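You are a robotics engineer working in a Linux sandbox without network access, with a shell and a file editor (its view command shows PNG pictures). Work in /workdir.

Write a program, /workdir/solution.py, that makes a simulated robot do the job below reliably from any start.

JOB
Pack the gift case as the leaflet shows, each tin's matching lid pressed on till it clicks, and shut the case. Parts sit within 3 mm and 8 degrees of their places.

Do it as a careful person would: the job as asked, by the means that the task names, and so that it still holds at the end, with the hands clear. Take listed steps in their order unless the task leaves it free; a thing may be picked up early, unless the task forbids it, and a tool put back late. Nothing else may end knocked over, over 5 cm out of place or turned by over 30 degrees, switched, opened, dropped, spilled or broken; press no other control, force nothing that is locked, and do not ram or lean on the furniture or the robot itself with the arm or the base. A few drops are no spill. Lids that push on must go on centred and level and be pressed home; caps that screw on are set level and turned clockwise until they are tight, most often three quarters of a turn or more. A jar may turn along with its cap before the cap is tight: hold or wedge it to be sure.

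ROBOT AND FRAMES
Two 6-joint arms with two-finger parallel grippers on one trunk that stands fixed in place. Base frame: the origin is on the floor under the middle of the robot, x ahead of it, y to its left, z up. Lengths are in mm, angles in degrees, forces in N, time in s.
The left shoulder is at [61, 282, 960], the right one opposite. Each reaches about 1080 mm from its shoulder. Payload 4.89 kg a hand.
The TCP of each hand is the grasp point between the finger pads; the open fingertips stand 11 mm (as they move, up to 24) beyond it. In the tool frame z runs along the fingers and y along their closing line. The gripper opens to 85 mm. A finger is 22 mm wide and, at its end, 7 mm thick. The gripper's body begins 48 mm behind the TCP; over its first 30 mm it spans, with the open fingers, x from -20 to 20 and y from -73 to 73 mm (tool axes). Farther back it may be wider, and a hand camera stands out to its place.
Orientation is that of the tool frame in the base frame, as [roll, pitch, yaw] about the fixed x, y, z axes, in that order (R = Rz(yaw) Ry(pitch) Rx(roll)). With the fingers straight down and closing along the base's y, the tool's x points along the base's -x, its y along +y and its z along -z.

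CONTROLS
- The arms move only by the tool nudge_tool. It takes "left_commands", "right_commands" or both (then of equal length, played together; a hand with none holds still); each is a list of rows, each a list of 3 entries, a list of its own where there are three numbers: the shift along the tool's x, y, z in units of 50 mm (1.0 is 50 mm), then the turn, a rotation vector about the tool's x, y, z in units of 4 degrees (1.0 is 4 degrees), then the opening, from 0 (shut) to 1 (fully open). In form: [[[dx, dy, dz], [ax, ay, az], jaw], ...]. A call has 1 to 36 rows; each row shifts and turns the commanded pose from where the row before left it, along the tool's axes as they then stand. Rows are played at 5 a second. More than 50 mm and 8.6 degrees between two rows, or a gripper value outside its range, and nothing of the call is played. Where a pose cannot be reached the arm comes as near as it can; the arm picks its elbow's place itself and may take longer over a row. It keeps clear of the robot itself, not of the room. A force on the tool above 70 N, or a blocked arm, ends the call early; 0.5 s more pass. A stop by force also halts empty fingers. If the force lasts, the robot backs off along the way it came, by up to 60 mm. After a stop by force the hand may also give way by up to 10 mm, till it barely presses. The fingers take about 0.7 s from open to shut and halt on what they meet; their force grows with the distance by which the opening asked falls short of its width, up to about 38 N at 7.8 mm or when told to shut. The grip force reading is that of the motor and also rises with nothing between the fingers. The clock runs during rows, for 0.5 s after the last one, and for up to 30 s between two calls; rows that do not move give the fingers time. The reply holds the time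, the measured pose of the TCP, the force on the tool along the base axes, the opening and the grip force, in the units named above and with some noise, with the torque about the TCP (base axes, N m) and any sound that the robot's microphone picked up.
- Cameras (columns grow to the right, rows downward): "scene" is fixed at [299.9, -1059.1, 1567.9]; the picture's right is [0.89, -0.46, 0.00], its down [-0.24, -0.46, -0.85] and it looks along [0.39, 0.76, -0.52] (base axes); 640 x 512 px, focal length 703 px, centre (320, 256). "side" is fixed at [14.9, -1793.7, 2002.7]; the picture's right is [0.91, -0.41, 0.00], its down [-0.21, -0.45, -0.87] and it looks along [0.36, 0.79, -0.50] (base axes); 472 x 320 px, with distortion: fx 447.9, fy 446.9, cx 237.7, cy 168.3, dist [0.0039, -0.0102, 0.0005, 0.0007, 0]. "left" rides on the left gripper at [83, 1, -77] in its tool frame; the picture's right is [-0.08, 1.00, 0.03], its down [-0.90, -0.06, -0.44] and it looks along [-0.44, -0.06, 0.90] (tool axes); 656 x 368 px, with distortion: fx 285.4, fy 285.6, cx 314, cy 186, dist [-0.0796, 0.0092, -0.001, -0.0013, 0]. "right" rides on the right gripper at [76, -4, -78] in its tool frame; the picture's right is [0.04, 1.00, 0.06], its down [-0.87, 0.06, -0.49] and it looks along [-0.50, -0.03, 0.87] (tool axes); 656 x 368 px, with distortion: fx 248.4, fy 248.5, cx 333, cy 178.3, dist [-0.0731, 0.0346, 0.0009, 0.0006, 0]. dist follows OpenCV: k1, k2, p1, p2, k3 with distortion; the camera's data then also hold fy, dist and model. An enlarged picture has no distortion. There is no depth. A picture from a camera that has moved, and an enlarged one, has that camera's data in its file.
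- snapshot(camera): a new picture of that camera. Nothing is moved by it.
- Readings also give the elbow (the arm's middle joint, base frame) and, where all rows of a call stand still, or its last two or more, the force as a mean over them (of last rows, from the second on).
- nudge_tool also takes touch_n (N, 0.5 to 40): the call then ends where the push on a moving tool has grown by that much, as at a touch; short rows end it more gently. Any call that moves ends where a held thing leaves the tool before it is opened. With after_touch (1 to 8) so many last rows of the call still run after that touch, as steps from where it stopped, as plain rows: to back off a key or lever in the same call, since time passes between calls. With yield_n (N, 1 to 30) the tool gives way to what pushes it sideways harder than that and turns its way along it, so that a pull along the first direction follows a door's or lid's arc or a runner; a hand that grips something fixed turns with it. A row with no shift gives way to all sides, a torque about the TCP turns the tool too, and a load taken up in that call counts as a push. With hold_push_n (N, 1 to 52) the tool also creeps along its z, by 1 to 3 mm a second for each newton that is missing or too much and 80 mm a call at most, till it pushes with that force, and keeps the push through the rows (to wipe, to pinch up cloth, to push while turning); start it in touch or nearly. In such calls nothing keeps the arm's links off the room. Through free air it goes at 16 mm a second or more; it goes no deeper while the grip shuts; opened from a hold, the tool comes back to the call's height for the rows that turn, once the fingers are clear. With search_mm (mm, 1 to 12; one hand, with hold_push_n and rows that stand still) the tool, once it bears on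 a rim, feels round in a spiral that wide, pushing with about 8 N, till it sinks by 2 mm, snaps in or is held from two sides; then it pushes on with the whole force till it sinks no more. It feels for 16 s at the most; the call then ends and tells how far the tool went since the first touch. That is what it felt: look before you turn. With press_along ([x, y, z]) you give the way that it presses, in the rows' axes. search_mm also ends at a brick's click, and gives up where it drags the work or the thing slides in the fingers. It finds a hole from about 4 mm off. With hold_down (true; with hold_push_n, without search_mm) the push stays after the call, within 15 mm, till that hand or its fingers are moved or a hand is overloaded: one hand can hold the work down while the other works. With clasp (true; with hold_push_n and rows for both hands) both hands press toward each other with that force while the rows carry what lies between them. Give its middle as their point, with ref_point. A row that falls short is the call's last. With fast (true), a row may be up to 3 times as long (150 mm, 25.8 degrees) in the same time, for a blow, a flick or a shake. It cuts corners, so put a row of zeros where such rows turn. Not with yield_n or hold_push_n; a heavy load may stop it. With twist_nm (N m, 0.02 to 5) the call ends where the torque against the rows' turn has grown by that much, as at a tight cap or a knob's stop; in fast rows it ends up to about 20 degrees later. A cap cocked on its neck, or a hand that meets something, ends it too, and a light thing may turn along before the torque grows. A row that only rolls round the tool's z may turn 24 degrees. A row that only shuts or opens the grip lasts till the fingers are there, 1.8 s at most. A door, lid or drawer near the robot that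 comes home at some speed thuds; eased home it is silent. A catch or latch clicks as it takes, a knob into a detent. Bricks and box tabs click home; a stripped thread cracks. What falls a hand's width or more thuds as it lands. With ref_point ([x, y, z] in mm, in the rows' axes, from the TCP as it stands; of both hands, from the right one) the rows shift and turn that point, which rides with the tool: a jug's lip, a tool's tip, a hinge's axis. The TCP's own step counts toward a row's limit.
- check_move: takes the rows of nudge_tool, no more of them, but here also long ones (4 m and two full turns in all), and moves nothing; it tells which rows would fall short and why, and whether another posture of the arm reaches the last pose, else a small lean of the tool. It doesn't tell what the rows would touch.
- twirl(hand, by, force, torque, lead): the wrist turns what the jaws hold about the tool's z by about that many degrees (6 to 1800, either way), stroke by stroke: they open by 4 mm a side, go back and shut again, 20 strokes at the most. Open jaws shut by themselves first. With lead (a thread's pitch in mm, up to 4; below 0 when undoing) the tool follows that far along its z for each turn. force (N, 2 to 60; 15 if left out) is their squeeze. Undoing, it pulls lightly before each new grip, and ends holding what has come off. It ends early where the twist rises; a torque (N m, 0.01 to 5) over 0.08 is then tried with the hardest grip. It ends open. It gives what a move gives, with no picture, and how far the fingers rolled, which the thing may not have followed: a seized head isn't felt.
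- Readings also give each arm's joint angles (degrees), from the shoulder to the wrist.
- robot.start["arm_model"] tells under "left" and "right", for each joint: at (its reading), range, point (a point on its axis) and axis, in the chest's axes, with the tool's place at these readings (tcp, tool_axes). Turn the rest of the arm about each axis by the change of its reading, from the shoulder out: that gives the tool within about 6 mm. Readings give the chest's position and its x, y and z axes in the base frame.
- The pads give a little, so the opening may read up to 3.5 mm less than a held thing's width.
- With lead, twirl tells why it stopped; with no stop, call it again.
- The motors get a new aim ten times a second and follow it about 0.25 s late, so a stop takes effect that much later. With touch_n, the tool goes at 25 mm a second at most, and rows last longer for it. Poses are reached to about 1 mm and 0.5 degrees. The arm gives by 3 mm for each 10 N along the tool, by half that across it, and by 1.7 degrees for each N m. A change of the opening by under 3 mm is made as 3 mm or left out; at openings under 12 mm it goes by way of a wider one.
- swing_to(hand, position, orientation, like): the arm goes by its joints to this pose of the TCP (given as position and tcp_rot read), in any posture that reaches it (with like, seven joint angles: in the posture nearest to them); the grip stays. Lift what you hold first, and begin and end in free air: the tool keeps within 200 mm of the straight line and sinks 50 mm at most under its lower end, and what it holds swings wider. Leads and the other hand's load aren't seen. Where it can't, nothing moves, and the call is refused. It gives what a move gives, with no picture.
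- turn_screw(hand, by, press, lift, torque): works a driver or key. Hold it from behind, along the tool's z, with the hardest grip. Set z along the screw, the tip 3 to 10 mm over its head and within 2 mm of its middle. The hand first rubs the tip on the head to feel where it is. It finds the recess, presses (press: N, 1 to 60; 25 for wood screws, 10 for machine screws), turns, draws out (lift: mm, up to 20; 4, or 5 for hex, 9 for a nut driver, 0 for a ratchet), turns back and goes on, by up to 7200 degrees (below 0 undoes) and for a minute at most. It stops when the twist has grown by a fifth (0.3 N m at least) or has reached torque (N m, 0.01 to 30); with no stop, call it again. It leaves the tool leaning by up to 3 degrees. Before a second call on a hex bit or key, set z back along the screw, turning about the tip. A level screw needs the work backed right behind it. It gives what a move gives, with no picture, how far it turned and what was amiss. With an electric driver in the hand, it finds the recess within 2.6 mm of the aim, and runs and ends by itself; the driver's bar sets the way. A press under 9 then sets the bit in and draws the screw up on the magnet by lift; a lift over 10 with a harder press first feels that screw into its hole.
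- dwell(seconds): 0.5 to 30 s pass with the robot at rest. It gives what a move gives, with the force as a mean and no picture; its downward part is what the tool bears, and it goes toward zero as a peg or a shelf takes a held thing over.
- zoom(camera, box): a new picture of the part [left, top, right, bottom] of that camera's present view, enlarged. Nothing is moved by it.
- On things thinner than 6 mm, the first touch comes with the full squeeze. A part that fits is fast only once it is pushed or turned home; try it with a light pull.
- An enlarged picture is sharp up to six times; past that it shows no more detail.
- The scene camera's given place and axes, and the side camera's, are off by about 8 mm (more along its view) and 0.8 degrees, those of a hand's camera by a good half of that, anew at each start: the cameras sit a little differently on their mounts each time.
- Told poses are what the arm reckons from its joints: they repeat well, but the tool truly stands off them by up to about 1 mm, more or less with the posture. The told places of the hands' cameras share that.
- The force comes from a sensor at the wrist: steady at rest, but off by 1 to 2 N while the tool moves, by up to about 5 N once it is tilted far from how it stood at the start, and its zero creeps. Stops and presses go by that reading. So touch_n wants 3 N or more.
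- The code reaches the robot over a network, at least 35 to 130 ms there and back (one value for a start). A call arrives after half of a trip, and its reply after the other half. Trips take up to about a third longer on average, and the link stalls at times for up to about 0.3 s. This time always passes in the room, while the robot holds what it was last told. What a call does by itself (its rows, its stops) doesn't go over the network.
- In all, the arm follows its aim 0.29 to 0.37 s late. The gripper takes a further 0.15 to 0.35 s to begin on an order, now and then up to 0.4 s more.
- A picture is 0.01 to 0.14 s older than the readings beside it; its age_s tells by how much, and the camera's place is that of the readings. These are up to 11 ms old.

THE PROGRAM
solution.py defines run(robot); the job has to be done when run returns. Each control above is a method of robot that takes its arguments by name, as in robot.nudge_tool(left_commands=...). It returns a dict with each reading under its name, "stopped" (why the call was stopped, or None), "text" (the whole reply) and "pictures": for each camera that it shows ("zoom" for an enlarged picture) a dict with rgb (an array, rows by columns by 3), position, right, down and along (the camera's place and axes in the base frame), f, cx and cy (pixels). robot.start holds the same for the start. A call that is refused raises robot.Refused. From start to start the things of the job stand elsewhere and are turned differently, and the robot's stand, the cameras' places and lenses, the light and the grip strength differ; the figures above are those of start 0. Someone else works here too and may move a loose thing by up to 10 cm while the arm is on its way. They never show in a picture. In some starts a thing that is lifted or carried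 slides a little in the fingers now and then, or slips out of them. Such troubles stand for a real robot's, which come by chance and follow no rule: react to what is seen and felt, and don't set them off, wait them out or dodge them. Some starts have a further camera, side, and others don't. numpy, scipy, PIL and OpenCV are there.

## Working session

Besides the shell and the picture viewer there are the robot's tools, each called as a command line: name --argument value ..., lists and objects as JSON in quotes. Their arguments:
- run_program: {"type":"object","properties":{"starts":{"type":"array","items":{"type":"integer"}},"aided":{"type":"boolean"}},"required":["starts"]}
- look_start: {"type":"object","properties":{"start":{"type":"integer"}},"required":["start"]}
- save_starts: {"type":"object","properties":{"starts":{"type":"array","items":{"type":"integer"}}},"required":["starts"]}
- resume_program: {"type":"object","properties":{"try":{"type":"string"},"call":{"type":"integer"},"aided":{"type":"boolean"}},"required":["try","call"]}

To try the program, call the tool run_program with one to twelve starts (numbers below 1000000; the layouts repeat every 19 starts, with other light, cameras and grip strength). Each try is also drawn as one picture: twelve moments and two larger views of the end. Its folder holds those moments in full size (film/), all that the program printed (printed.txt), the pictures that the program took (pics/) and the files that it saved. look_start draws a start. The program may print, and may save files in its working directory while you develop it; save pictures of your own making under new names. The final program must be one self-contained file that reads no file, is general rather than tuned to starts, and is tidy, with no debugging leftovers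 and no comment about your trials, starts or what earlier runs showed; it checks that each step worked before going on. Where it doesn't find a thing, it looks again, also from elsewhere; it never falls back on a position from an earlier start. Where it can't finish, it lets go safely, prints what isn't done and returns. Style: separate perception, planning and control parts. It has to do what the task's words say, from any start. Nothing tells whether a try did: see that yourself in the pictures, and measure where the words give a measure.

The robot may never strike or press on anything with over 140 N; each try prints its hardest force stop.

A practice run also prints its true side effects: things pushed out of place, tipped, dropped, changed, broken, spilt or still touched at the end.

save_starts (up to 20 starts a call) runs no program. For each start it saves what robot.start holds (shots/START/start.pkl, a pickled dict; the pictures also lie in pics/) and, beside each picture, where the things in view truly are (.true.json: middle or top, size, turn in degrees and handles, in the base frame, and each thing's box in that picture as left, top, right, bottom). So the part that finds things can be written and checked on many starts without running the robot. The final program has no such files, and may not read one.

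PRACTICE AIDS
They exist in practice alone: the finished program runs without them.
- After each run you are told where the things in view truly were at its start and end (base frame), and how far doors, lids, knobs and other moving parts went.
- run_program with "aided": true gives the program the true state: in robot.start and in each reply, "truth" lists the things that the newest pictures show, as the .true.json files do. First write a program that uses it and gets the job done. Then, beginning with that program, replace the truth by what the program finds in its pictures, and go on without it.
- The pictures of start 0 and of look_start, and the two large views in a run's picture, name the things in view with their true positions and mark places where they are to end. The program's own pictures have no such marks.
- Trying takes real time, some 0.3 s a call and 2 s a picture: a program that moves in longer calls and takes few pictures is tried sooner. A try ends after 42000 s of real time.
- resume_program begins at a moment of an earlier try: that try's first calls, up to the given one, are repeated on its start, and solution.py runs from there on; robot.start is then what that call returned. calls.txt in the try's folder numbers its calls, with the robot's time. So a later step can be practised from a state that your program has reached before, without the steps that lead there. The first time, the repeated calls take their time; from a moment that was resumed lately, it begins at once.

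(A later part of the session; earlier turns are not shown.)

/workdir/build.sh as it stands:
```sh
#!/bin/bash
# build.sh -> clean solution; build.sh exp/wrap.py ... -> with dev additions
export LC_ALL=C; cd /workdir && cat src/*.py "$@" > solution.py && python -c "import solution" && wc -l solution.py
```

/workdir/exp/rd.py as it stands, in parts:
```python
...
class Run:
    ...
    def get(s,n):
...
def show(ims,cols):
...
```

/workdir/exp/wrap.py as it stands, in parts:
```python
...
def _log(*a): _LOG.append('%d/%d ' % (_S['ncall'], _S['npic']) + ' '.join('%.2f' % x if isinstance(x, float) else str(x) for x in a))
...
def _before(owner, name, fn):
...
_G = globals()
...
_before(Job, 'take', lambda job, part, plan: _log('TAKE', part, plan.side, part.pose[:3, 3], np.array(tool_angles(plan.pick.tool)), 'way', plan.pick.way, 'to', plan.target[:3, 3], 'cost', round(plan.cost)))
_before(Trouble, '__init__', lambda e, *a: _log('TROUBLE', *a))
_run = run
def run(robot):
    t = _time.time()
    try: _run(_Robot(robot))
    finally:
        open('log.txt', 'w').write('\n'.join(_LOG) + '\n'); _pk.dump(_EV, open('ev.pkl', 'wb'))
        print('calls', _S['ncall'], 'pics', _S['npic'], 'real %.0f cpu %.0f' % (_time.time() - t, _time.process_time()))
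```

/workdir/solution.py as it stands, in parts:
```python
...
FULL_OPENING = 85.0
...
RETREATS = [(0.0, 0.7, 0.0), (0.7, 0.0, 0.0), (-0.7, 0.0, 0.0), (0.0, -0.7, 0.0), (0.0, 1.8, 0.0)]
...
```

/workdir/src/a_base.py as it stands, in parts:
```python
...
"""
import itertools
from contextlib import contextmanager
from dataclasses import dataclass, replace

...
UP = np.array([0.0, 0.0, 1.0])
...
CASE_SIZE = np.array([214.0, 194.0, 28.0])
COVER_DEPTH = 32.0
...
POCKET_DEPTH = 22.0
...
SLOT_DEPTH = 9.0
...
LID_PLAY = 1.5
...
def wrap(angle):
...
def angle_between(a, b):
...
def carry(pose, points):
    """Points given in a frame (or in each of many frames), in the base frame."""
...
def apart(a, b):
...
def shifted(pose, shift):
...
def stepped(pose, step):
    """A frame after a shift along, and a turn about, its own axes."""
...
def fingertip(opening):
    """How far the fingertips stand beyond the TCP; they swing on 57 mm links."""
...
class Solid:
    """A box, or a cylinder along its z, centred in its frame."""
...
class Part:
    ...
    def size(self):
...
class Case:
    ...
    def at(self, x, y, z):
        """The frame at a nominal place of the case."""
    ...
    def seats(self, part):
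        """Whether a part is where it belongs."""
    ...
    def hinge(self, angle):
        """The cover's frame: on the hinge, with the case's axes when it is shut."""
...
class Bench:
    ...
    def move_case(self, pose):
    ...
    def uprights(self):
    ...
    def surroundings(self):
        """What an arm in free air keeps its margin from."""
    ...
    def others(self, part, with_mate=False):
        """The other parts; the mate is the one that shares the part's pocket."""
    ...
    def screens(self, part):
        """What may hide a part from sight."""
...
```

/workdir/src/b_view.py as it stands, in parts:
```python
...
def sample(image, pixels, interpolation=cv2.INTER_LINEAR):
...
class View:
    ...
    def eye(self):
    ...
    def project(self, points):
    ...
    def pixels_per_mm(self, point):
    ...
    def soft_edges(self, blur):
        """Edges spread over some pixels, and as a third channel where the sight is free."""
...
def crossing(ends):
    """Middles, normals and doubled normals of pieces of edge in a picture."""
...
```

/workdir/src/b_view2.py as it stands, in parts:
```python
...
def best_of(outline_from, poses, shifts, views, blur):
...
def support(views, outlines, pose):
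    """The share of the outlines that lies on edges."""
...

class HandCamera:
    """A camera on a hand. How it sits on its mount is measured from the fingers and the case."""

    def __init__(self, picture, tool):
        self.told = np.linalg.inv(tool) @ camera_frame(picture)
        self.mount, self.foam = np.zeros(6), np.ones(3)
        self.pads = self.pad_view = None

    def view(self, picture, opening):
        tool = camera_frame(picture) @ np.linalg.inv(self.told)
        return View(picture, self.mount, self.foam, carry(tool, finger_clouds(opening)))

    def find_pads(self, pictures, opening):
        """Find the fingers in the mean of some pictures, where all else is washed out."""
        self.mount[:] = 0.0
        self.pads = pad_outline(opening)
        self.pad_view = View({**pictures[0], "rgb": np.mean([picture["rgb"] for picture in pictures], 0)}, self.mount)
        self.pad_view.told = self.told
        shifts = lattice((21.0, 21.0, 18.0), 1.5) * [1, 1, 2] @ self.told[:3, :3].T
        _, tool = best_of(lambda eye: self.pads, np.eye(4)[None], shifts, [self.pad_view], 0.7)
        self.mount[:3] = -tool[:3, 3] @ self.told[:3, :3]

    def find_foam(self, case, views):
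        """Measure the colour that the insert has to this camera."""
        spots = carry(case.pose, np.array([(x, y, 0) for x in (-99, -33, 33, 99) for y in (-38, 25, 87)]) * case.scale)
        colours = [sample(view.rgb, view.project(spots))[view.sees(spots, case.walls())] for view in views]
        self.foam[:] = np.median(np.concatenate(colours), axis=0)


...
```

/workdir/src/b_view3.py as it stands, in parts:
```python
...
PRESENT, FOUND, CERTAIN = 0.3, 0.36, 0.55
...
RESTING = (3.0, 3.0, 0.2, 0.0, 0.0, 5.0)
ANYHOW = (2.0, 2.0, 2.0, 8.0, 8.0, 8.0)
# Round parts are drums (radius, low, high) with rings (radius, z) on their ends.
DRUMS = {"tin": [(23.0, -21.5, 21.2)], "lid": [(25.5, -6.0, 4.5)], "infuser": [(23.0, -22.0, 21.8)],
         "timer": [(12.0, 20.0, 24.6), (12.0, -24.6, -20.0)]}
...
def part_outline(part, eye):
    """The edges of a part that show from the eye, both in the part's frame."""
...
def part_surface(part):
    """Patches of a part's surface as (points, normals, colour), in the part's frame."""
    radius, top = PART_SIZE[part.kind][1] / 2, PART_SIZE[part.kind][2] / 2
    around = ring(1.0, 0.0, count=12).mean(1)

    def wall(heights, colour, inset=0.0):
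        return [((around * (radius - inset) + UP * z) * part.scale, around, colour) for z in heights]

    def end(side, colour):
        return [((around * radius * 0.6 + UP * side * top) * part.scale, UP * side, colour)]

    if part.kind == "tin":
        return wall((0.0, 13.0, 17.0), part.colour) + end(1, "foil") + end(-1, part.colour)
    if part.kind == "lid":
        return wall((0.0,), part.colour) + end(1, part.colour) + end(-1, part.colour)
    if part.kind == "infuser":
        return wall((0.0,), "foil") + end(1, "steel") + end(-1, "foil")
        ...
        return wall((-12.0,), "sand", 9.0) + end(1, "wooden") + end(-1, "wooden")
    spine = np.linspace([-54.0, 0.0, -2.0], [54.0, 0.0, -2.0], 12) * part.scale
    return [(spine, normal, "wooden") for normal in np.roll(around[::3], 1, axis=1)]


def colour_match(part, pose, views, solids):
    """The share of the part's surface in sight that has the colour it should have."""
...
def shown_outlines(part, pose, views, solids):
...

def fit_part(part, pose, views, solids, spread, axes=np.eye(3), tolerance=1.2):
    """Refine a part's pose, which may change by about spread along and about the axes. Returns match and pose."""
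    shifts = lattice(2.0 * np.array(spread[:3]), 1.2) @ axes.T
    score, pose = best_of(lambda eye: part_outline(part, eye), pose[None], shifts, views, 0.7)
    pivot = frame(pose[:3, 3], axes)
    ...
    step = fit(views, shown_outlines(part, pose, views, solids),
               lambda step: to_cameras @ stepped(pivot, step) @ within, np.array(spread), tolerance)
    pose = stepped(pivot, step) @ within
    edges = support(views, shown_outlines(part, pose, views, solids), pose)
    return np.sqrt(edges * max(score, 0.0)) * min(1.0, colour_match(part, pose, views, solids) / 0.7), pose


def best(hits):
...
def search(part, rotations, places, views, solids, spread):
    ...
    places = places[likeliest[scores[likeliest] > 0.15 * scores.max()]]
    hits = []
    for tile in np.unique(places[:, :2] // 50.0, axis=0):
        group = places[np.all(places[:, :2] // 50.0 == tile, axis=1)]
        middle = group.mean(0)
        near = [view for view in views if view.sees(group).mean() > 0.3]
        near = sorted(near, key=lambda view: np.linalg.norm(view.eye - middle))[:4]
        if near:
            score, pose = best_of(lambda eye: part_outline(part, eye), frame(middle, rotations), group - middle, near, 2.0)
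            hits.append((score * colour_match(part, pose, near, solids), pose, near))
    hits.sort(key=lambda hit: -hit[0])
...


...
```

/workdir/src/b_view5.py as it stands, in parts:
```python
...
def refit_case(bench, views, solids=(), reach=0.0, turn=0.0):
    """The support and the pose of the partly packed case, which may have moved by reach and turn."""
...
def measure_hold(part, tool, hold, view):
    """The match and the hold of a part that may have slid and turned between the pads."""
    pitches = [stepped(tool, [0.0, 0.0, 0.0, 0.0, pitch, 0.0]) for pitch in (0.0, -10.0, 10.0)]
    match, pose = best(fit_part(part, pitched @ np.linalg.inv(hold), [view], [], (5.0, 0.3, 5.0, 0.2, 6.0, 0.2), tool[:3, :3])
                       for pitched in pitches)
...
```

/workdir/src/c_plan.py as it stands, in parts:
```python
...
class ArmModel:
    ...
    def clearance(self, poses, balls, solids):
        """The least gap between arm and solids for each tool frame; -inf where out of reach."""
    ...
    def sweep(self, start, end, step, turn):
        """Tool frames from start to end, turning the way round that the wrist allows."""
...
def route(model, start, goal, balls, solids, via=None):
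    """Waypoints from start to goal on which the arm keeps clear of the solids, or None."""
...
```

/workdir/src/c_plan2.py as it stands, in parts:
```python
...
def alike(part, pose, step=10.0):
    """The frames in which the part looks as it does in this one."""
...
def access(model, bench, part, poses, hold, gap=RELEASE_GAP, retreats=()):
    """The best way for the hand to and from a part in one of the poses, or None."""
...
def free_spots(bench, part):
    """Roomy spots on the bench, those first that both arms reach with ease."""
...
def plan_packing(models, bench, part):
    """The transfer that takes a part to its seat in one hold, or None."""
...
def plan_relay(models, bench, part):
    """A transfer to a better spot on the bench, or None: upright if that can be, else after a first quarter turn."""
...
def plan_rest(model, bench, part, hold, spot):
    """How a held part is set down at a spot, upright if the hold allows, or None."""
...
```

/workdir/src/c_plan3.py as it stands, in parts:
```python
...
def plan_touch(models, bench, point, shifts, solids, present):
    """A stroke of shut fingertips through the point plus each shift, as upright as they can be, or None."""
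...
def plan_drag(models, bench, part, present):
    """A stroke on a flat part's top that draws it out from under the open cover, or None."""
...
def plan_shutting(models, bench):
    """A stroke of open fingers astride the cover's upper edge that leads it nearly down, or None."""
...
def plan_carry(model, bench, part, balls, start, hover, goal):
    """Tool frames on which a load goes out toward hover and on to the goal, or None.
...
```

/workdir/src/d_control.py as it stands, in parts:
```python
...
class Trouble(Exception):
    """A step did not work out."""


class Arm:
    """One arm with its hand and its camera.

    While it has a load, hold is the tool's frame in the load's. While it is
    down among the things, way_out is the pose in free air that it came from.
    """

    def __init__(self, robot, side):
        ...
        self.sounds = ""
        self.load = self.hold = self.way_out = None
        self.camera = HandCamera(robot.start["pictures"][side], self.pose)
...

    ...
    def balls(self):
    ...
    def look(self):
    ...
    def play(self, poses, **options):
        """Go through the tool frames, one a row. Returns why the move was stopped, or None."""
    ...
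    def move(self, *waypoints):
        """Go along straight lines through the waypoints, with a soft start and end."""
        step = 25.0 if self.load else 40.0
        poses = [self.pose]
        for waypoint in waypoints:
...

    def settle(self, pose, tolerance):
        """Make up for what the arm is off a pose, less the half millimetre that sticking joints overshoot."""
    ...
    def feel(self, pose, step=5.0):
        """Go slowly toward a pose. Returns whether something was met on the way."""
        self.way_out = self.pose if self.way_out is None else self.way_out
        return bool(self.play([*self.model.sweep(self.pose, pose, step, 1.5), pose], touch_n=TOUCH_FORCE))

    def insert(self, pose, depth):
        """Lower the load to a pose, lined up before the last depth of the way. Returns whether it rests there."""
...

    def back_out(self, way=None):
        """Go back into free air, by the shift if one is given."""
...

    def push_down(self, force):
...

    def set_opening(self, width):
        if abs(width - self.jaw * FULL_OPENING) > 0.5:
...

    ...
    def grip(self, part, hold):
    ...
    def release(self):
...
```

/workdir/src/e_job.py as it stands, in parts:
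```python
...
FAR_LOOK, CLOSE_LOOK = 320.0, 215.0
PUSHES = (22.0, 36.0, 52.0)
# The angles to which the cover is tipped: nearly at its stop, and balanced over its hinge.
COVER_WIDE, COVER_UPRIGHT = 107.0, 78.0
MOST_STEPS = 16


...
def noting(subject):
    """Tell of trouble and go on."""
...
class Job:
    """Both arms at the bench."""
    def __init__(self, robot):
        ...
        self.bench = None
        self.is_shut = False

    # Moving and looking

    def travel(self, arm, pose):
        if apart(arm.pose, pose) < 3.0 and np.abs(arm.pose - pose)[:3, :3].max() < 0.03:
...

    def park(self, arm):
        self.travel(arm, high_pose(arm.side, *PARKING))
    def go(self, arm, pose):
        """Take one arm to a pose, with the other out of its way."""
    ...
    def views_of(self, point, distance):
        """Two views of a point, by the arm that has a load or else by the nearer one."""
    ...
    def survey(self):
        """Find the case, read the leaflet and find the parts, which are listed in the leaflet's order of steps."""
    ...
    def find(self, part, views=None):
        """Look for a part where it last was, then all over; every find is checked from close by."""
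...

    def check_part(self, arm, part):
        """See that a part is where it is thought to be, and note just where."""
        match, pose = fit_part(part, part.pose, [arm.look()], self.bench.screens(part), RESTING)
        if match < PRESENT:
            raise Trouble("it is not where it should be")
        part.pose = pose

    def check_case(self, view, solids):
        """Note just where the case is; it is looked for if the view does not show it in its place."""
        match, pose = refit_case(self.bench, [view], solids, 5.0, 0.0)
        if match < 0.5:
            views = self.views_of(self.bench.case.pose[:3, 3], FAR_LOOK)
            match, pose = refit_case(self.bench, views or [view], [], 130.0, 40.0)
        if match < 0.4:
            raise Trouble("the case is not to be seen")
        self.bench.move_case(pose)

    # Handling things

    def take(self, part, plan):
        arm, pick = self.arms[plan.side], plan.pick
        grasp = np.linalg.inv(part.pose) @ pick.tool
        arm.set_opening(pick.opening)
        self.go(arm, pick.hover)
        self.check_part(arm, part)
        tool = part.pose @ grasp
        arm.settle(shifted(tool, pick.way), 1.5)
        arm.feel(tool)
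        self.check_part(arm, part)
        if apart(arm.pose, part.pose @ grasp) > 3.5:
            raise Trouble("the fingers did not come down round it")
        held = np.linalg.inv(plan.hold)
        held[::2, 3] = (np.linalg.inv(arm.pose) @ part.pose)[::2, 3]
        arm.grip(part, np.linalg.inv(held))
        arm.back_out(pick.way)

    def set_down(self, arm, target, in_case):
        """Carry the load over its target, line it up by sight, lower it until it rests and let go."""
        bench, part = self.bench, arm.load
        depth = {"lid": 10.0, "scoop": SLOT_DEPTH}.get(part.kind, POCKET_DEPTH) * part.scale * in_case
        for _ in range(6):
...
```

```bash
cd /workdir && cp -r src /tmp/src_ctx3 && python - <<'EOF'
import re
p='src/d_control.py'; s=open(p).read()
s=s.replace('''    """One arm with its hand and its camera.

    While it has a load, hold is the tool's frame in the load's. While it is
    down among the things, way_out is the pose in free air that it came from.
    """
''','''    """One arm with its hand and its camera. While it has a load, hold is the tool's frame in the load's."""
''')
s=s.replace("self.load = self.hold = self.way_out = None","self.load = self.hold = None")
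s=s.replace('''        step = 25.0 if self.load else 40.0
''','''        step = 20.0 if self.load else 40.0
''')
s=s.replace('''        self.way_out = self.pose if self.way_out is None else self.way_out
''','')
a=s.index("    def back_out"); b=s.index("    def set_opening")
s=s[:a]+'''    def push_down(self, force, poses=()):
        self.play([self.pose] * 4 + list(poses), hold_push_n=force, press_along=(-self.pose[2, :3]).tolist())

'''+s[b:]
open(p,'w').write(s)

p='src/c_plan3.py'; s=open(p).read()
s=s.rstrip('\n')+'''


def plan_rise(model, bench, tool, balls, load):
    """The shift that takes a hand from among the things up into free air, straight if that can be."""
    height = bench.skyline + 9.0 - np.min(carry(tool, balls[:, :3])[:, 2] - balls[:, 3])
    ways = (UP + [np.zeros(3), *RETREATS] @ bench.case.pose[:3, :3].T) * max(height, 0.0)

    def room(way):
        path = shifted(tool, np.linspace(0.0, 1.0, 7)[:, None] * way)
        gaps = [model.clearance(path, balls, solids) for solids in (bench.uprights(), bench.others(load))]
        return sum(min(gap.min() + 1.0, gap[0], 3.0) for gap in np.maximum(gaps, -100.0))

    return max(ways, key=room)


'''
open(p,'w').write(s)

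p='src/e_job.py'; s=open(p).read()
s=s.replace('''# The angles to which the cover is tipped: nearly at its stop, and balanced over its hinge.
COVER_WIDE, COVER_UPRIGHT = 107.0, 78.0
MOST_STEPS = 16
''','''DRAG_PUSH = 5.0
MOST_STEPS, MOST_DEAD_ENDS = 16, 3
''')
a=s.index("    def travel"); b=s.index("    def park")
s=s[:a]+'''    def rise(self, arm):
        way = plan_rise(arm.model, self.bench, arm.pose, arm.balls(), arm.load)
        if way[2] > 4.0:
            arm.move(shifted(arm.pose, way))

    def travel(self, arm, pose):
        if apart(arm.pose, pose) < 3.0 and np.abs(arm.pose - pose)[:3, :3].max() < 0.03:
            return
        way = [pose]
        if self.bench:
            self.rise(arm)
            way = route(arm.model, arm.pose, pose, arm.balls(), self.bench.surroundings())
        if not way:
            raise Trouble("the arm has no free way")
        arm.move(*way)

'''+s[b:]
a=s.index("    def check_part"); 
s=s[:a]+'''    def check_part(self, arm, part):
        """See that a part is where it is thought to be, and note just where."""
        match, pose = fit_part(part, part.pose, [arm.look()], self.bench.screens(part), RESTING, by_colour=False)
        if match < PRESENT:
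            raise Trouble("it is not where it should be")
        part.pose = pose

    def check_case(self, views, solids=()):
        """Note just where the case is; it is looked for if the views do not show it in its place."""
        match, pose = refit_case(self.bench, views, solids)
        if match < 0.4:
            views = self.views_of(self.bench.case.pose[:3, 3], FAR_LOOK) or views
            match, pose = best(refit_case(self.bench, views, (), *room) for room in ((0.0, 0.0), (130.0, 40.0)))
        if match < 0.35:
            raise Trouble("the case is not to be seen")
        self.bench.move_case(pose)

    def review(self):
        """Look over the case; what no longer sits in it is to be packed again."""
        bench = self.bench
        views = self.views_of(bench.case.pose[:3, 3], FAR_LOOK)
        self.check_case(views)
        uppermost = {part.pocket: part for part in bench.parts if part.packed}
        for part in uppermost.values():
            match, part.pose = fit_part(part, part.pose, views, bench.screens(part), RESTING, by_colour=False)
            if match < PRESENT or not bench.case.seats(part):
                self.find(part)
                part.packed = part.pose is not None and bench.case.seats(part)

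    # Handling things

    def take(self, part, plan):
        arm, pick = self.arms[plan.side], plan.pick
        grasp = np.linalg.inv(part.pose) @ pick.tool
        arm.set_opening(pick.opening)
        self.go(arm, pick.hover)
        self.check_part(arm, part)
        tool = part.pose @ grasp
        arm.settle(shifted(tool, pick.way), 1.5)
        arm.feel(tool)
        self.check_part(arm, part)
        if apart(arm.pose, part.pose @ grasp) > 3.5:
            raise Trouble("the fingers did not come down round it")
        held = np.linalg.inv(plan.hold)
        held[::2, 3] = (np.linalg.inv(arm.pose) @ part.pose)[::2, 3]
        arm.grip(part, np.linalg.inv(held))

    def bring(self, arm, goal):
        """Carry the load to just under a pose in free air."""
        hover = shifted(arm.pose, plan_rise(arm.model, self.bench, arm.pose, arm.balls(), arm.load))
        poses = plan_carry(arm.model, self.bench, arm.load, arm.balls(), arm.pose, hover, goal)
        if poses is None:
            raise Trouble("the arm has no free way")
        arm.move(*poses)

    def set_down(self, arm, target, in_case):
        """Carry the load over its target, line it up by sight, lower it until it rests and let go."""
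        bench, part = self.bench, arm.load
        depth = {"lid": 10.0, "scoop": SLOT_DEPTH}.get(part.kind, POCKET_DEPTH) * part.scale * in_case
        within, misses = np.linalg.inv(bench.case.pose) @ target, 0
        for _ in range(6):
            place = access(arm.model, bench, part, alike(part, bench.case.pose @ within), arm.hold)
            if not place or misses == 2:
                break
            self.bring(arm, place.hover)
            within, view = np.linalg.inv(bench.case.pose) @ place.tool @ np.linalg.inv(arm.hold), arm.look()
            match, hold = measure_hold(part, arm.pose, arm.hold, view)
            if match < PRESENT:
                raise Trouble("it hangs askew in the fingers")
            arm.hold = hold
            if in_case:
                self.check_case([view], [Solid(arm.pose @ np.linalg.inv(hold), part.size + 3.0, part.is_round)])
            tool = bench.case.pose @ within @ hold
            if np.linalg.norm((tool - arm.pose)[:2, 3]) > 4.0 or angle_between(tool[:3, 2], arm.pose[:3, 2]) > 4.0:
                continue
            if arm.insert(tool, depth):
                arm.release()
                part.pose = shifted(bench.case.pose @ within, UP * LID_PLAY * (in_case and part.kind == "lid"))
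                arm.move(shifted(arm.pose, place.way))
                return self.check_part(arm, part)
            arm.move(shifted(arm.pose, UP * (tool[2, 3] + depth + CARRY_GAP - arm.pose[2, 3])))
            misses += 1
        raise Trouble("it does not go into its place")

    def withdraw(self):
        """After a mishap: set down what is held and take the hands up into free air."""
        for arm in self.arms.values():
            for spot in free_spots(self.bench, arm.load) if arm.load else []:
                place = arm.load and plan_rest(arm.model, self.bench, arm.load, arm.hold, spot)
                if place:
                    with noting("Setting down"):
                        self.go(arm, place.hover)
                        break
            with noting("Letting go"):
                if arm.load:
                    arm.feel(shifted(arm.pose, UP * (self.bench.case.table - arm.pose[2, 3])))
                    arm.release()
            with noting("Backing out"):
                self.rise(arm)

    def touch(self, stroke):
        """Set shut fingertips on the stroke's first point. Returns the arm."""
        if not stroke:
            raise DeadEnd("no hand can get at it")
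        arm = self.arms[stroke.side]
        arm.set_opening(0.0)
        self.go(arm, stroke.tools[0])
        if not (arm.feel(shifted(stroke.tools[1], 4.0 * UP)) or arm.feel(shifted(stroke.tools[1], -6.0 * UP), 2.0)):
            raise Trouble("the fingers did not meet it")
        return arm

    def press(self, point, height, solids, sound):
        """Come down on a point from a height and press ever harder until the sound is heard."""
        present = {side: arm.pose for side, arm in self.arms.items()}
        stroke = plan_touch(self.models, self.bench, point, [UP * height, np.zeros(3)], solids, present)
        arm = self.touch(stroke)
        is_down = apart(arm.pose, stroke.tools[1]) < 7.0
        for force in PUSHES:
            if is_down and not self.heard(sound):
                arm.push_down(force)
        arm.move(stroke.tools[0])
        if not (is_down and self.heard(sound)):
            raise Trouble("it does not click home")

    def heard(self, sound):
        return any(sound in arm.sounds for arm in self.arms.values())

    def drag(self, part):
        """Draw a part that no grip can get at into the open with a fingertip."""
        stroke = plan_drag(self.models, self.bench, part, {side: arm.pose for side, arm in self.arms.items()})
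        arm = self.touch(stroke)
        shift = (stroke.tools[2] - stroke.tools[1])[:3, 3]
        arm.push_down(DRAG_PUSH, arm.model.sweep(arm.pose, shifted(arm.pose, shift), 3.0, 3.0))
        part.pose = shifted(part.pose, shift)
        self.rise(arm)
        self.find(part)

    # The steps of the job

    def advance(self, part):
        """Take a part one step on: to a better spot on the bench, to its seat, or home if it is a lid."""
        bench = self.bench
        if part.pose is None:
            self.find(part)
        if part.pose is None:
            raise DeadEnd("it is not to be found")
        if bench.case.seats(part):
            if part.kind == "lid":
                top = carry(part.pose, UP * part.size[2] / 2)
                self.press(top, 25.0, [*bench.uprights(), *bench.others(part)], "snap")
            part.packed = True
            return
        packing = plan_packing(self.models, bench, part)
        plan = packing or plan_relay(self.models, bench, part)
        if not plan:
            return self.drag(part)
        for arm in self.arms.values():
            arm.sounds = ""
        self.take(part, plan)
        self.set_down(self.arms[plan.side], plan.target, bool(packing))

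    def pack(self, part):
        """Work on a part until it is packed or there is no getting on. After a mishap it is looked for anew."""
        while not part.packed and self.steps[part] < MOST_STEPS:
            self.steps[part] += 1
            try:
                self.advance(part)
            except Trouble as trouble:
                print(f"The {part}: {trouble}.")
                self.withdraw()
                if isinstance(trouble, DeadEnd):
                    return
                with noting(f"Looking for the {part}"):
                    self.find(part)
                    self.review()

    def shut(self):
        """Lead the cover down and press it until its catch takes."""
        case = self.bench.case
        stroke = plan_shutting(self.models, self.bench)
        if not stroke:
            raise Trouble("it is out of reach")
        arm = self.arms[stroke.side]
        arm.set_opening(FULL_OPENING)
        self.go(arm, stroke.tools[0])
        if arm.feel(stroke.tools[1]):
            arm.move(stroke.tools[0])
            raise Trouble("the fingers met something on their way")
        arm.play(list(stroke.tools[2:]))
        case.cover_angle = 0.0
        arm.move(shifted(arm.pose, 30.0 * UP))
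        self.press(case.at(0.0, 24.0 - CASE_SIZE[1] / 2, COVER_DEPTH)[:3, 3], 70.0, [self.bench.sheet], "click")
        self.is_shut = True

    def do(self):
        self.survey()
        parts = self.bench.parts
        for _ in range(MOST_DEAD_ENDS):
            for part in parts:
                if part.kind != "lid" or any(tin.packed and tin.pocket == part.pocket for tin in parts):
                    self.pack(part)
            self.review()
            if all(part.packed for part in parts):
                return self.shut()

    def undone(self):
        parts = [f"the {part} is not packed" for part in self.bench.parts if not part.packed] if self.bench else ["nothing is packed"]
        return parts + ["the case is not shut"] * (not self.is_shut)


def run(robot):
    job = Job(robot)
    with noting("The job"):
        job.do()
    if job.bench:
        job.withdraw()
    for arm in job.arms.values():
        with noting("Parking"):
            job.park(arm)
    print("Not done: " + "; ".join(job.undone()) + "." if job.undone() else "The case is packed and shut.")
'''
s=s.replace("        self.is_shut = False\n","        self.steps = Counter()\n        self.is_shut = False\n",1)
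open(p,'w').write(s)

p='src/a_base.py'; s=open(p).read()
s=s.replace("import itertools\n","import itertools\nfrom collections import Counter\n")
open(p,'w').write(s)
p='src/d_control.py'; s=open(p).read()
s=s.replace('''    """A step did not work out."""
''','''    """A step did not work out."""


class DeadEnd(Trouble):
    """There is no step to take as things lie."""
''')
open(p,'w').write(s)
p='src/b_view3.py'; s=open(p).read()
s=s.replace("def fit_part(part, pose, views, solids, spread, axes=np.eye(3), tolerance=1.2):","def fit_part(part, pose, views, solids, spread, axes=np.eye(3), by_colour=True):")
s=s.replace("np.array(spread), tolerance)","np.array(spread), 1.2)")
s=s.replace("    return np.sqrt(edges * max(score, 0.0)) * min(1.0, colour_match(part, pose, views, solids) / 0.7), pose",
"    colours = min(1.0, colour_match(part, pose, views, solids) / 0.7) if by_colour else 1.0\n    return np.sqrt(edges * max(score, 0.0)) * colours, pose")
s=s.replace("np.linspace([-54.0, 0.0, -2.0], [54.0, 0.0, -2.0], 12)","np.linspace([-54.0, 0.0, 1.0], [54.0, 0.0, 1.0], 12)")
open(p,'w').write(s)
p='src/b_view5.py'; s=open(p).read()
s=s.replace("(5.0, 0.3, 5.0, 0.2, 6.0, 0.2), tool[:3, :3])","(5.0, 0.3, 5.0, 0.2, 6.0, 0.2), tool[:3, :3], False)")
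open(p,'w').write(s)
p='exp/wrap.py'; s=open(p).read()
s=s.replace("_before(Trouble, '__init__', lambda e, *a: _log('TROUBLE', *a))","""class _Abort(BaseException): pass
def _trouble(e, *a):
    _log('TROUBLE', *a); _S['nt'] = _S.get('nt', 0) + 1
    if _S['nt'] > _G.get('_MAXT', 10): raise _Abort()
_before(Trouble, '__init__', _trouble)
for _n in ('review', 'shut', 'drag', 'find', 'withdraw'): _before(Job, _n, lambda job, *a, n=_n: _log(n.upper(), *a[:1]))""")
s=s.replace("    finally:","    except _Abort: print('dev abort')\n    finally:")
open(p,'w').write(s)
EOF
./build.sh exp/wrap.py; python exp/lint.py
```

```text
1880 solution.py
unknown ['trouble']
unused ['run']
attr? []
long ['        places = [np.linalg.inv(view.pose) @ shift', '            score, pose = best_of(lambda eye: part', '            middle = rotations[turn] @ np.append(f', '                return sample(image * view.open, v', '        pieces.append(carry(np.linalg.inv(case.pos', '    match, pose = best(fit_part(part, pitched @ np', '        parts = [f"the {part} is not packed" for p']
```

```bash
cd /workdir && sed -i 's/                        self.go(arm, place.hover)\n                        break/X/' src/e_job.py && python - <<'EOF'
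p='/workdir/src/e_job.py'; s=open(p).read()
s=s.replace('''                        self.go(arm, place.hover)
                        break''','''                        self.bring(arm, place.hover)
                        break''')
open(p,'w').write(s)
EOF
./build.sh exp/wrap.py
```

```text
1880 solution.py
```

run_program --starts '[0]' --aided true

```text
start 0: the program ran to its end; ended at 698 s after 284 calls; force stops 0; side effects: none; picture: runs/014_start0/film.png
truly, at the start (base frame, mm): gift case middle [762.0, 146.0, 750.0], turned -83.0 degrees; gift tin middle [811.0, 369.0, 758.0], turned -20.0 degrees; gift tin middle [960.0, 460.0, 758.0], turned 31.0 degrees; gift tin middle [694.0, -20.0, 758.0], turned -128.0 degrees; gift tin middle [667.0, 355.0, 758.0], turned 7.0 degrees; gift tin middle [821.0, 479.0, 758.0], turned -15.0 degrees; tea infuser middle [889.0, 359.0, 757.0], turned -79.0 degrees; sand timer middle [626.0, 193.0, 760.0], turned -8.0 degrees; bamboo scoop middle [797.0, -148.0, 745.0], turned 23.0 degrees; gift tin lid middle [731.0, -267.0, 742.0], turned -71.0 degrees; gift tin lid middle [684.0, -145.0, 742.0], turned 102.0 degrees; gift tin lid middle [829.0, -53.0, 742.0], turned -129.0 degrees; gift tin lid middle [913.0, 18.0, 742.0], turned -124.0 degrees; gift tin lid middle [908.0, -161.0, 742.0], turned -179.0 degrees; gift case lid middle [907.0, 163.0, 841.0], turned to 110.0 degrees (shut 0.0, open 110.0)
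truly, at the end (base frame, mm): gift case middle [762.0, 146.0, 750.0], turned -83.0 degrees; gift tin middle [811.0, 369.0, 758.0], turned -20.0 degrees; gift tin middle [960.0, 460.0, 758.0], turned 31.0 degrees; gift tin middle [694.0, -20.0, 758.0], turned -128.0 degrees; gift tin middle [667.0, 355.0, 758.0], turned 7.0 degrees; gift tin middle [749.0, -86.0, 758.0], turned 101.0 degrees; tea infuser middle [889.0, 359.0, 757.0], turned -79.0 degrees; sand timer middle [626.0, 193.0, 760.0], turned -8.0 degrees; bamboo scoop middle [797.0, -148.0, 745.0], turned 23.0 degrees; gift tin lid middle [731.0, -267.0, 742.0], turned -71.0 degrees; gift tin lid middle [684.0, -145.0, 742.0], turned 102.0 degrees; gift tin lid middle [829.0, -53.0, 742.0], turned -129.0 degrees; gift tin lid middle [913.0, 18.0, 742.0], turned -124.0 degrees; gift tin lid middle [908.0, -161.0, 742.0], turned -179.0 degrees; gift case lid middle [907.0, 163.0, 841.0], turned to 110.0 degrees (shut 0.0, open 110.0); leaflet middle [1096.0, -284.0, 859.0], turned -91.0 degrees
truly, parts that move: gift case lid turns from 0 (shut) to 110 (open) degrees: 110 at the start, 110 to 110 on the way, 110 at the end
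The white tin: it does not go into its place.
The white tin: it does not go into its place.
The white tin: the fingers did not come down round it.
The white tin: the fingers did not come down round it.
The white tin: the fingers did not come down round it.
The white tin: the fingers did not come down round it.
The white tin: the fingers did not come down round it.
The white tin: the fingers did not come down round it.
The white tin: the fingers did not come down round it.
The white tin: the fingers did not come down round it.
dev abort
calls 284 pics 101 real 648 cpu 117
```

```bash
cd /workdir && exp/lg 014_start0 TAKE 75 all | cut -c1-150
```

```text
20/8 TAKE white tin left [821.5 478.1 759.3] [10. -0. 0.] way [ 0. 0. 60.] to [753.9 145.5 764.9] cost 20
21/8 l 2 [ 449.7 479.8 1080.4] F [-0.3 -0.3 -0.3] w 59.10 
22/8 r 12 [ 449.2 -480.4 1080.7] F [ 0.2 0.3 -0.1] w 85.20 
23/8 l 15 [821.7 479.1 844.8] F [-0.5 0.1 -0.2] w 59.10 
24/9 seen check_part white tin 0.57 [-0.4 0.6 -0.1] [0. 0. 0.1]
25/9 l 13 touch=6.0 [820.1 478.5 785.1] F [-0.2 0.2 0.4] w 59.10 
26/10 seen check_part white tin 0.56 [ 0.4 0.4 -0.1] [0. 0. 0.1]
27/10 l 2 [820.1 478.4 785.3] F [-0.1 0.2 0.3] w 43.20 
28/10 l 36 [753.3 145.5 824.4] F [-0.3 0.4 0. ] w 43.20 
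29/11 hold white tin 0.54 [-0.2 -0.1 -1.1] [ 0. 9.2 -0. ]
29/11 case 0.87 [-0.2 0.1 -0.1] -0.04
30/11 l 6 [747.8 147.7 823.7] F [ 0.2 0.2 -0.3] w 43.20 
31/12 hold white tin 0.52 [ 1.2 -0.1 0.4] [ 0. -9.4 -0. ]
31/12 case 0.85 [-0.1 0.1 -0.2] -0.00
32/12 l 6 [752.8 145.2 824.1] F [-0.7 0. -0.2] w 43.20 
33/13 hold white tin 0.56 [-1.7 -0.1 -0. ] [-0. 9.2 0. ]
33/13 case 0.88 [ 0.2 -0.3 -0.1] -0.01
34/13 l 6 [748.3 147.3 823. ] F [0.6 0.2 0.1] w 43.20 
35/14 hold white tin 0.53 [1.1 0.1 0.4] [ 0. -9.1 -0. ]
35/14 case 0.89 [ 0.2 0.4 -0.1] 0.01
36/14 l 6 [753.2 146.7 825.3] F [-0.5 -0.5 -0.5] w 43.20 
37/15 hold white tin 0.56 [-0.8 -0.1 -0.6] [-0. 9.3 0. ]
37/15 case 0.88 [-0.1 -0.2 -0. ] -0.01
38/15 l 6 [748.2 147.2 822.5] F [ 0.5 0.2 -0.2] w 43.20 
39/16 hold white tin 0.53 [1. 0.1 0.3] [ 0. -9.4 -0. ]
39/16 case 0.90 [-0. -0. 0.1] 0.01
39/16 TROUBLE it does not go into its place
39/16 WITHDRAW
40/16 l 22 [750.2 -79.8 795.9] F [-0.1 -0.1 -0.7] w 43.20 
41/16 l 13 touch=6.0 [751.1 -79.7 785.1] F [-0.1 0.1 0.4] w 43.20 stop 5 (left hand): the force on th 
42/16 l 2 [751. -79.7 785.1] F [-0.4 -0.2 0.2] w 50.10 
43/16 l 3 [750.2 -79.6 818. ] F [ 0. 0.6 -0.3] w 50.10 
43/16 FIND white tin
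44/16 l 21 [ 453.1 481. 1081.7] F [ 0. -0.1 -0.2] w 50.10 
45/16 l 2 [ 450.3 480.2 1080.7] F [-0.1 -0.5 0.1] w 50.10 
46/16 r 16 [723.8 -52.3 978.2] F [ 0.3 -0.8 0.1] w 85.20 
48/17 r 18 [ 723.8 -108.9 979.5] F [ 0. 0.2 -0.2] w 85.20 
49/18 search_bench white tin 0.70 [751.8 -80.7 758.7] [ 0. 0. -1.]
49/18 search_bench white tin 0.37 [1026.5 -329.8 758.7] [-0.5 -0.8 -0. ]
50/18 r 18 [754.2 -67.7 878.5] F [ 0.1 -0.5 0. ] w 85.20 
52/19 r 19 [740.1 -78.7 878.1] F [0.2 0.5 0.2] w 85.20 
53/20 search_bench white tin 0.64 [751.7 -80.8 758.7] [ 0. 0. -1.]
53/20 search_bench white tin 0.29 [753.6 -78.6 758.8] [-0.7 0.7 0. ]
53/20 REVIEW
54/20 l 2 [ 450.8 480.1 1080.6] F [ 0. -0.3 0. ] w 85.20 
55/20 r 17 [ 449.1 -480.2 1078. ] F [ 0.2 -0.4 -0.6] w 85.20 
56/20 l 15 [775.2 161.4 986.2] F [-0.7 0. -0.1] w 85.20 
58/21 l 19 [746.4 160.5 989. ] F [-0.4 -0.3 -0.1] w 85.20 
59/22 case 0.83 [0.1 0.1 0. ] 0.01
59/22 TAKE white tin left [751.7 -80.8 758.7] [-30. 35. 0.] way [ 0. 0. 60.1] to [750. -80. 758.8] cost 65
60/22 l 2 [746.4 160.4 988.9] F [-0.1 -0.5 0.1] w 59.10 
61/22 l 14 [747.9 -78.5 846.9] F [0.6 1.8 0.9] w 59.10 
62/23 seen check_part white tin 0.55 [ 0.4 -0.1 0.1] [0. 0. 0.]
63/23 l 14 touch=6.0 [748.6 -79.1 787.1] F [0.9 1.6 0.9] w 59.10 
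64/24 seen check_part white tin 0.45 [ 1.3 -0.4 0.4] [ 0. 0. -0.1]
65/24 l 2 [748.6 -79.1 787.3] F [1.1 1.6 1.1] w 43.20 
66/24 l 34 [725.8 -94. 775.1] F [-1.1 2. -0.7] w 43.20 
67/25 hold white tin 0.52 [ 2.9 -0.1 -3.5] [ 0. 1.1 -0. ]
68/25 l 4 touch=6.0 [726.3 -93.8 763.4] F [-1.7 1.6 -0.7] w 43.20 
69/25 l 2 [727.7 -93.7 763.6] F [-1.5 2. -0.1] w 43.20 
70/25 l 2 [726.8 -93. 763.4] F [-1.2 1.9 -0.6] w 43.20 
71/25 l 2 [726.9 -92.9 763.4] F [-1.5 1.5 -0.7] w 43.20 
72/25 l 6 touch=6.0 [726.2 -94.3 761.9] F [-1.4 2.1 -0.5] w 43.20 stop 4 (left hand): the force on th 
73/25 l 2 [727. -93.4 761.8] F [-1.8 1.5 -0.4] w 50.10 
74/25 l 5 [726.6 -93.6 821.4] F [-1.4 2.1 -0.7] w 50.10 
75/26 seen check_part white tin 0.39 [ 0.3 -0.1 0. ] [0.2 0. 0. ]
75/26 TAKE white tin left [750.3 -80.1 758.8] [-149.8 35. 10. ] way [ 0. 0. 59.9] to [753.9 145.7 764.4] cost 133
76/26 l 2 [726.6 -93.6 821.4] F [-1.5 2. -0.6] w 60.10 
77/26 l 18 [771.8 -65.7 831. ] F [-2.1 -0.8 0.1] w 60.10 
78/27 seen check_part white tin 0.37 [-0. -0. 0.] [0.2 0. 0. ]
79/27 l 14 touch=6.0 [770.8 -66.3 769.8] F [-1.9 0. -0.3] w 60.10 
80/28 seen check_part white tin 0.39 [ 1.7 1. -0.2] [-0.1 -0. -0. ]
81/28 l 2 [770.8 -66.2 769.8] F [-1.8 -0.2 -0.3] w 43.60 
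82/28 l 29 [754.4 134.5 820.8] F [-5.1 -0.7 -2.2] w 43.60 
83/29 hold white tin 0.42 [ 9.8 -0. -4.1] [-0. 10.7 -0. ]
```

```bash
cd /workdir && export OMP_NUM_THREADS=1 OPENBLAS_NUM_THREADS=1 && cat exp/dev.py && cat > exp/t13.py <<'EOF'
from rd import *
r=Run('014_start0'); ims=[]
for n in (11,12):
    e=r.get(n); v=e['view']; p=e['P']['white tin']; tool=e['tool']; hold=e['hold']
    for pitch in (0,-10,10):
        m,pose=fit_part(p,stepped(tool,[0,0,0,0,pitch,0])@np.linalg.inv(hold),[v],[],(5,.3,5,.2,6,.2),tool[:3,:3],False)
        print(n,pitch,round(m,2),pose[:3,3].round(1),pose[:3,2].round(2))
        o=carry(pose,shown_outlines(p,pose,[v],[])[0])
        im=cv2.resize(v.rgb.astype(np.uint8)[...,::-1].copy(),None,fx=2,fy=2,interpolation=cv2.INTER_CUBIC)
        for q in v.project(o.mean(1)): cv2.circle(im,tuple(((q+.5)*2).astype(int)),1,(255,0,255),-1)
        c=(v.project(pose[:3,3])*2).astype(int); ims.append(im[max(c[1]-220,0):c[1]+200,c[0]-200:c[0]+200])
    print([ (t['name'],t.get('middle')) for t in e['truth'] if 'tin' in t['name']] if e['truth'] else None)
show(ims,3)
EOF
cd exp && python t13.py
```

```text
import sys,glob,time
sys.path[:0]=['/workdir/exp','/workdir']
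import data,mont
for _f in sorted(glob.glob('/workdir/src/*.py')): exec(compile(open(_f).read(),_f,'exec'))
np.set_printoptions(precision=2,suppress=True,linewidth=200)
def true_case(T):
    c=T['case']; return Case(frame([*c['centre'][:2],c['foot_top_z'][1]],turned('z',c['yaw'])),(c['size'][0]+c['size'][1])/408)
def draw(view,outlines,k=2,box=None,col=(0,0,255)):
    im=cv2.resize(np.clip(view.rgb,0,255).astype(np.uint8)[...,::-1],None,fx=k,fy=k,interpolation=cv2.INTER_CUBIC)
    for o in outlines:
        if len(o)==0: continue
        for p in (view.project(o.mean(1) if o.ndim==3 else o)+0.5)*k-0.5:
            if np.abs(p).max()<1e4: cv2.circle(im,tuple(int(x) for x in np.round(p*16)),16,col,-1,cv2.LINE_AA,4)
    return im
def crop(view,outlines,centre,half,size=260):
    uv=view.project(np.asarray(centre,float)); w=view.pixels_per_mm(np.asarray(centre,float))*half; k=size/2/w
    M=np.array([[1/k,0,uv[0]-w],[0,1/k,uv[1]-w]])
    im=cv2.warpAffine(np.clip(view.rgb,0,255).astype(np.uint8)[...,::-1].copy(),M,(size,size),flags=cv2.INTER_CUBIC|cv2.WARP_INVERSE_MAP)
    for o,col in zip(outlines,[(255,0,255),(255,255,0),(0,0,255)]*9):
        if len(o)==0: continue
        for p in (view.project(o.mean(1) if o.ndim==3 else o)-uv+w)*k:
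            if np.abs(p).max()<1e4: cv2.circle(im,tuple(int(x) for x in np.round(p*16)),18,col,-1,cv2.LINE_AA,4)
    return im
11 0 0.53 [753.4 145.3 799.1] [0.01 0.   1.  ]
11 -10 0.41 [749.2 146.3 802.3] [-0.18  0.05  0.98]
11 10 0.54 [754.5 145.  799.4] [ 0.16 -0.04  0.99]
[('gift tin', None), ('gift tin', None), ('gift tin', None), ('gift tin', None), ('gift tin', None), ('gift tin lid', None), ('gift tin lid', None), ('gift tin lid', None), ('gift tin lid', None), ('gift tin lid', None)]
12 0 0.48 [753.1 146.3 799. ] [-0.04  0.01  1.  ]
12 -10 0.52 [752.1 146.6 798.7] [-0.16  0.04  0.99]
12 10 0.4 [753.5 146.3 799.1] [ 0.01 -0.01  1.  ]
[('gift tin', None), ('gift tin', None), ('gift tin', None), ('gift tin', None), ('gift tin', None), ('gift tin lid', None), ('gift tin lid', None), ('gift tin lid', None), ('gift tin lid', None), ('gift tin lid', None)]
```

View /workdir/view/m.png

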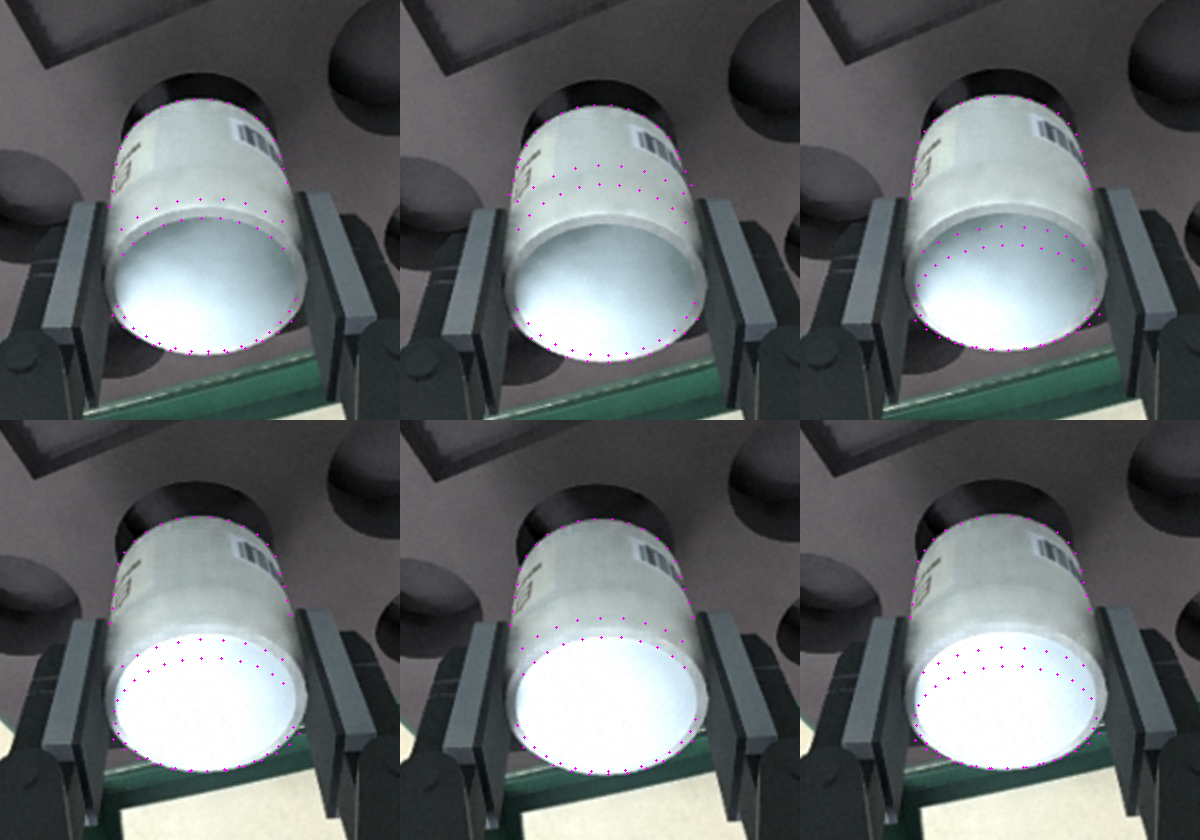

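```bash
cd /workdir && export OMP_NUM_THREADS=1 OPENBLAS_NUM_THREADS=1 && python - <<'EOF'
p='/workdir/src/b_view3.py'; s=open(p).read()
s=s.replace("    score, pose = best_of(lambda eye: part_outline(part, eye), pose[None], shifts, views, 0.7)","    _, pose = best_of(lambda eye: part_outline(part, eye), pose[None], shifts, views, 0.7)")
s=s.replace("    edges = support(views, shown_outlines(part, pose, views, solids), pose)\n","    outlines = shown_outlines(part, pose, views, solids)\n")
s=s.replace("np.sqrt(edges * max(score, 0.0)) * colours","np.sqrt(support(views, outlines, pose) * alignment(views, outlines, pose)) * colours")
open(p,'w').write(s)
p='/workdir/src/b_view2.py'; s=open(p).read()
s=s.replace('''class HandCamera:''','''def alignment(views, outlines, pose):
    """How far the clear edges under the outlines run along them rather than across."""
    values = []
    for view, outline in zip(views, outlines):
        middle, _, doubled = crossing(view.project(carry(pose, outline)))
        edges = view.soft_edges(0.5 * view.pixels_per_mm(pose[:3, 3]))
        values.extend(np.sum(sample(edges, middle)[:, :2] * doubled, 1))
    return max(sum(values), 0.0) / (len(values) + 5.0)


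class HandCamera:''')
open(p,'w').write(s)
p='/workdir/src/b_view5.py'; s=open(p).read()
a=s.index("    pitches = [")
s=s[:a]+'''    hits = []
    for pitch, likelihood in ((0.0, 1.0), (-10.0, 0.87), (10.0, 0.87)):
        guess = stepped(tool, [0.0, 0.0, 0.0, 0.0, pitch, 0.0]) @ np.linalg.inv(hold)
        match, pose = fit_part(part, guess, [view], [], BETWEEN_PADS, tool[:3, :3], by_colour=False)
        hits.append((match * likelihood, np.linalg.inv(pose) @ tool))
    return best(hits)


'''
open(p,'w').write(s)
p='/workdir/src/b_view3.py'; s=open(p).read()
s=s.replace("ANYHOW = (2.0, 2.0, 2.0, 8.0, 8.0, 8.0)\n","ANYHOW = (2.0, 2.0, 2.0, 8.0, 8.0, 8.0)\nBETWEEN_PADS = (5.0, 0.3, 5.0, 0.2, 6.0, 0.2)\n")
open(p,'w').write(s)
EOF
cd exp; sed -i 's/^    print(\[ (t.*/    print([t for t in e["truth"] if "tin" in t["name"]][0])/' t13.py; python t13.py
```

```text
11 0 0.6 [753.4 145.3 799.1] [0.01 0.   1.  ]
11 -10 0.5 [749.2 146.3 802.3] [-0.18  0.05  0.98]
11 10 0.59 [754.5 145.  799.4] [ 0.16 -0.04  0.99]
{'name': 'gift tin', 'centre': [811.0, 369.0, 758.0], 'size': [44.0, 44.0, 44.0], 'yaw': -20.0, 'tilt': 0, 'foot_top_z': [737.0, 780.0]}
12 0 0.54 [753.1 146.3 799. ] [-0.04  0.01  1.  ]
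12 -10 0.6 [752.1 146.6 798.7] [-0.16  0.04  0.99]
12 10 0.51 [753.5 146.3 799.1] [ 0.01 -0.01  1.  ]
{'name': 'gift tin', 'centre': [811.0, 369.0, 758.0], 'size': [44.0, 44.0, 44.0], 'yaw': -20.0, 'tilt': 0, 'foot_top_z': [737.0, 780.0]}
```

```bash
cd /workdir && sed -i "s/_G.get('_MAXT', 10)/_G.get('_MAXT', 5)/" exp/wrap.py && ./build.sh exp/wrap.py
```

```text
1893 solution.py
```

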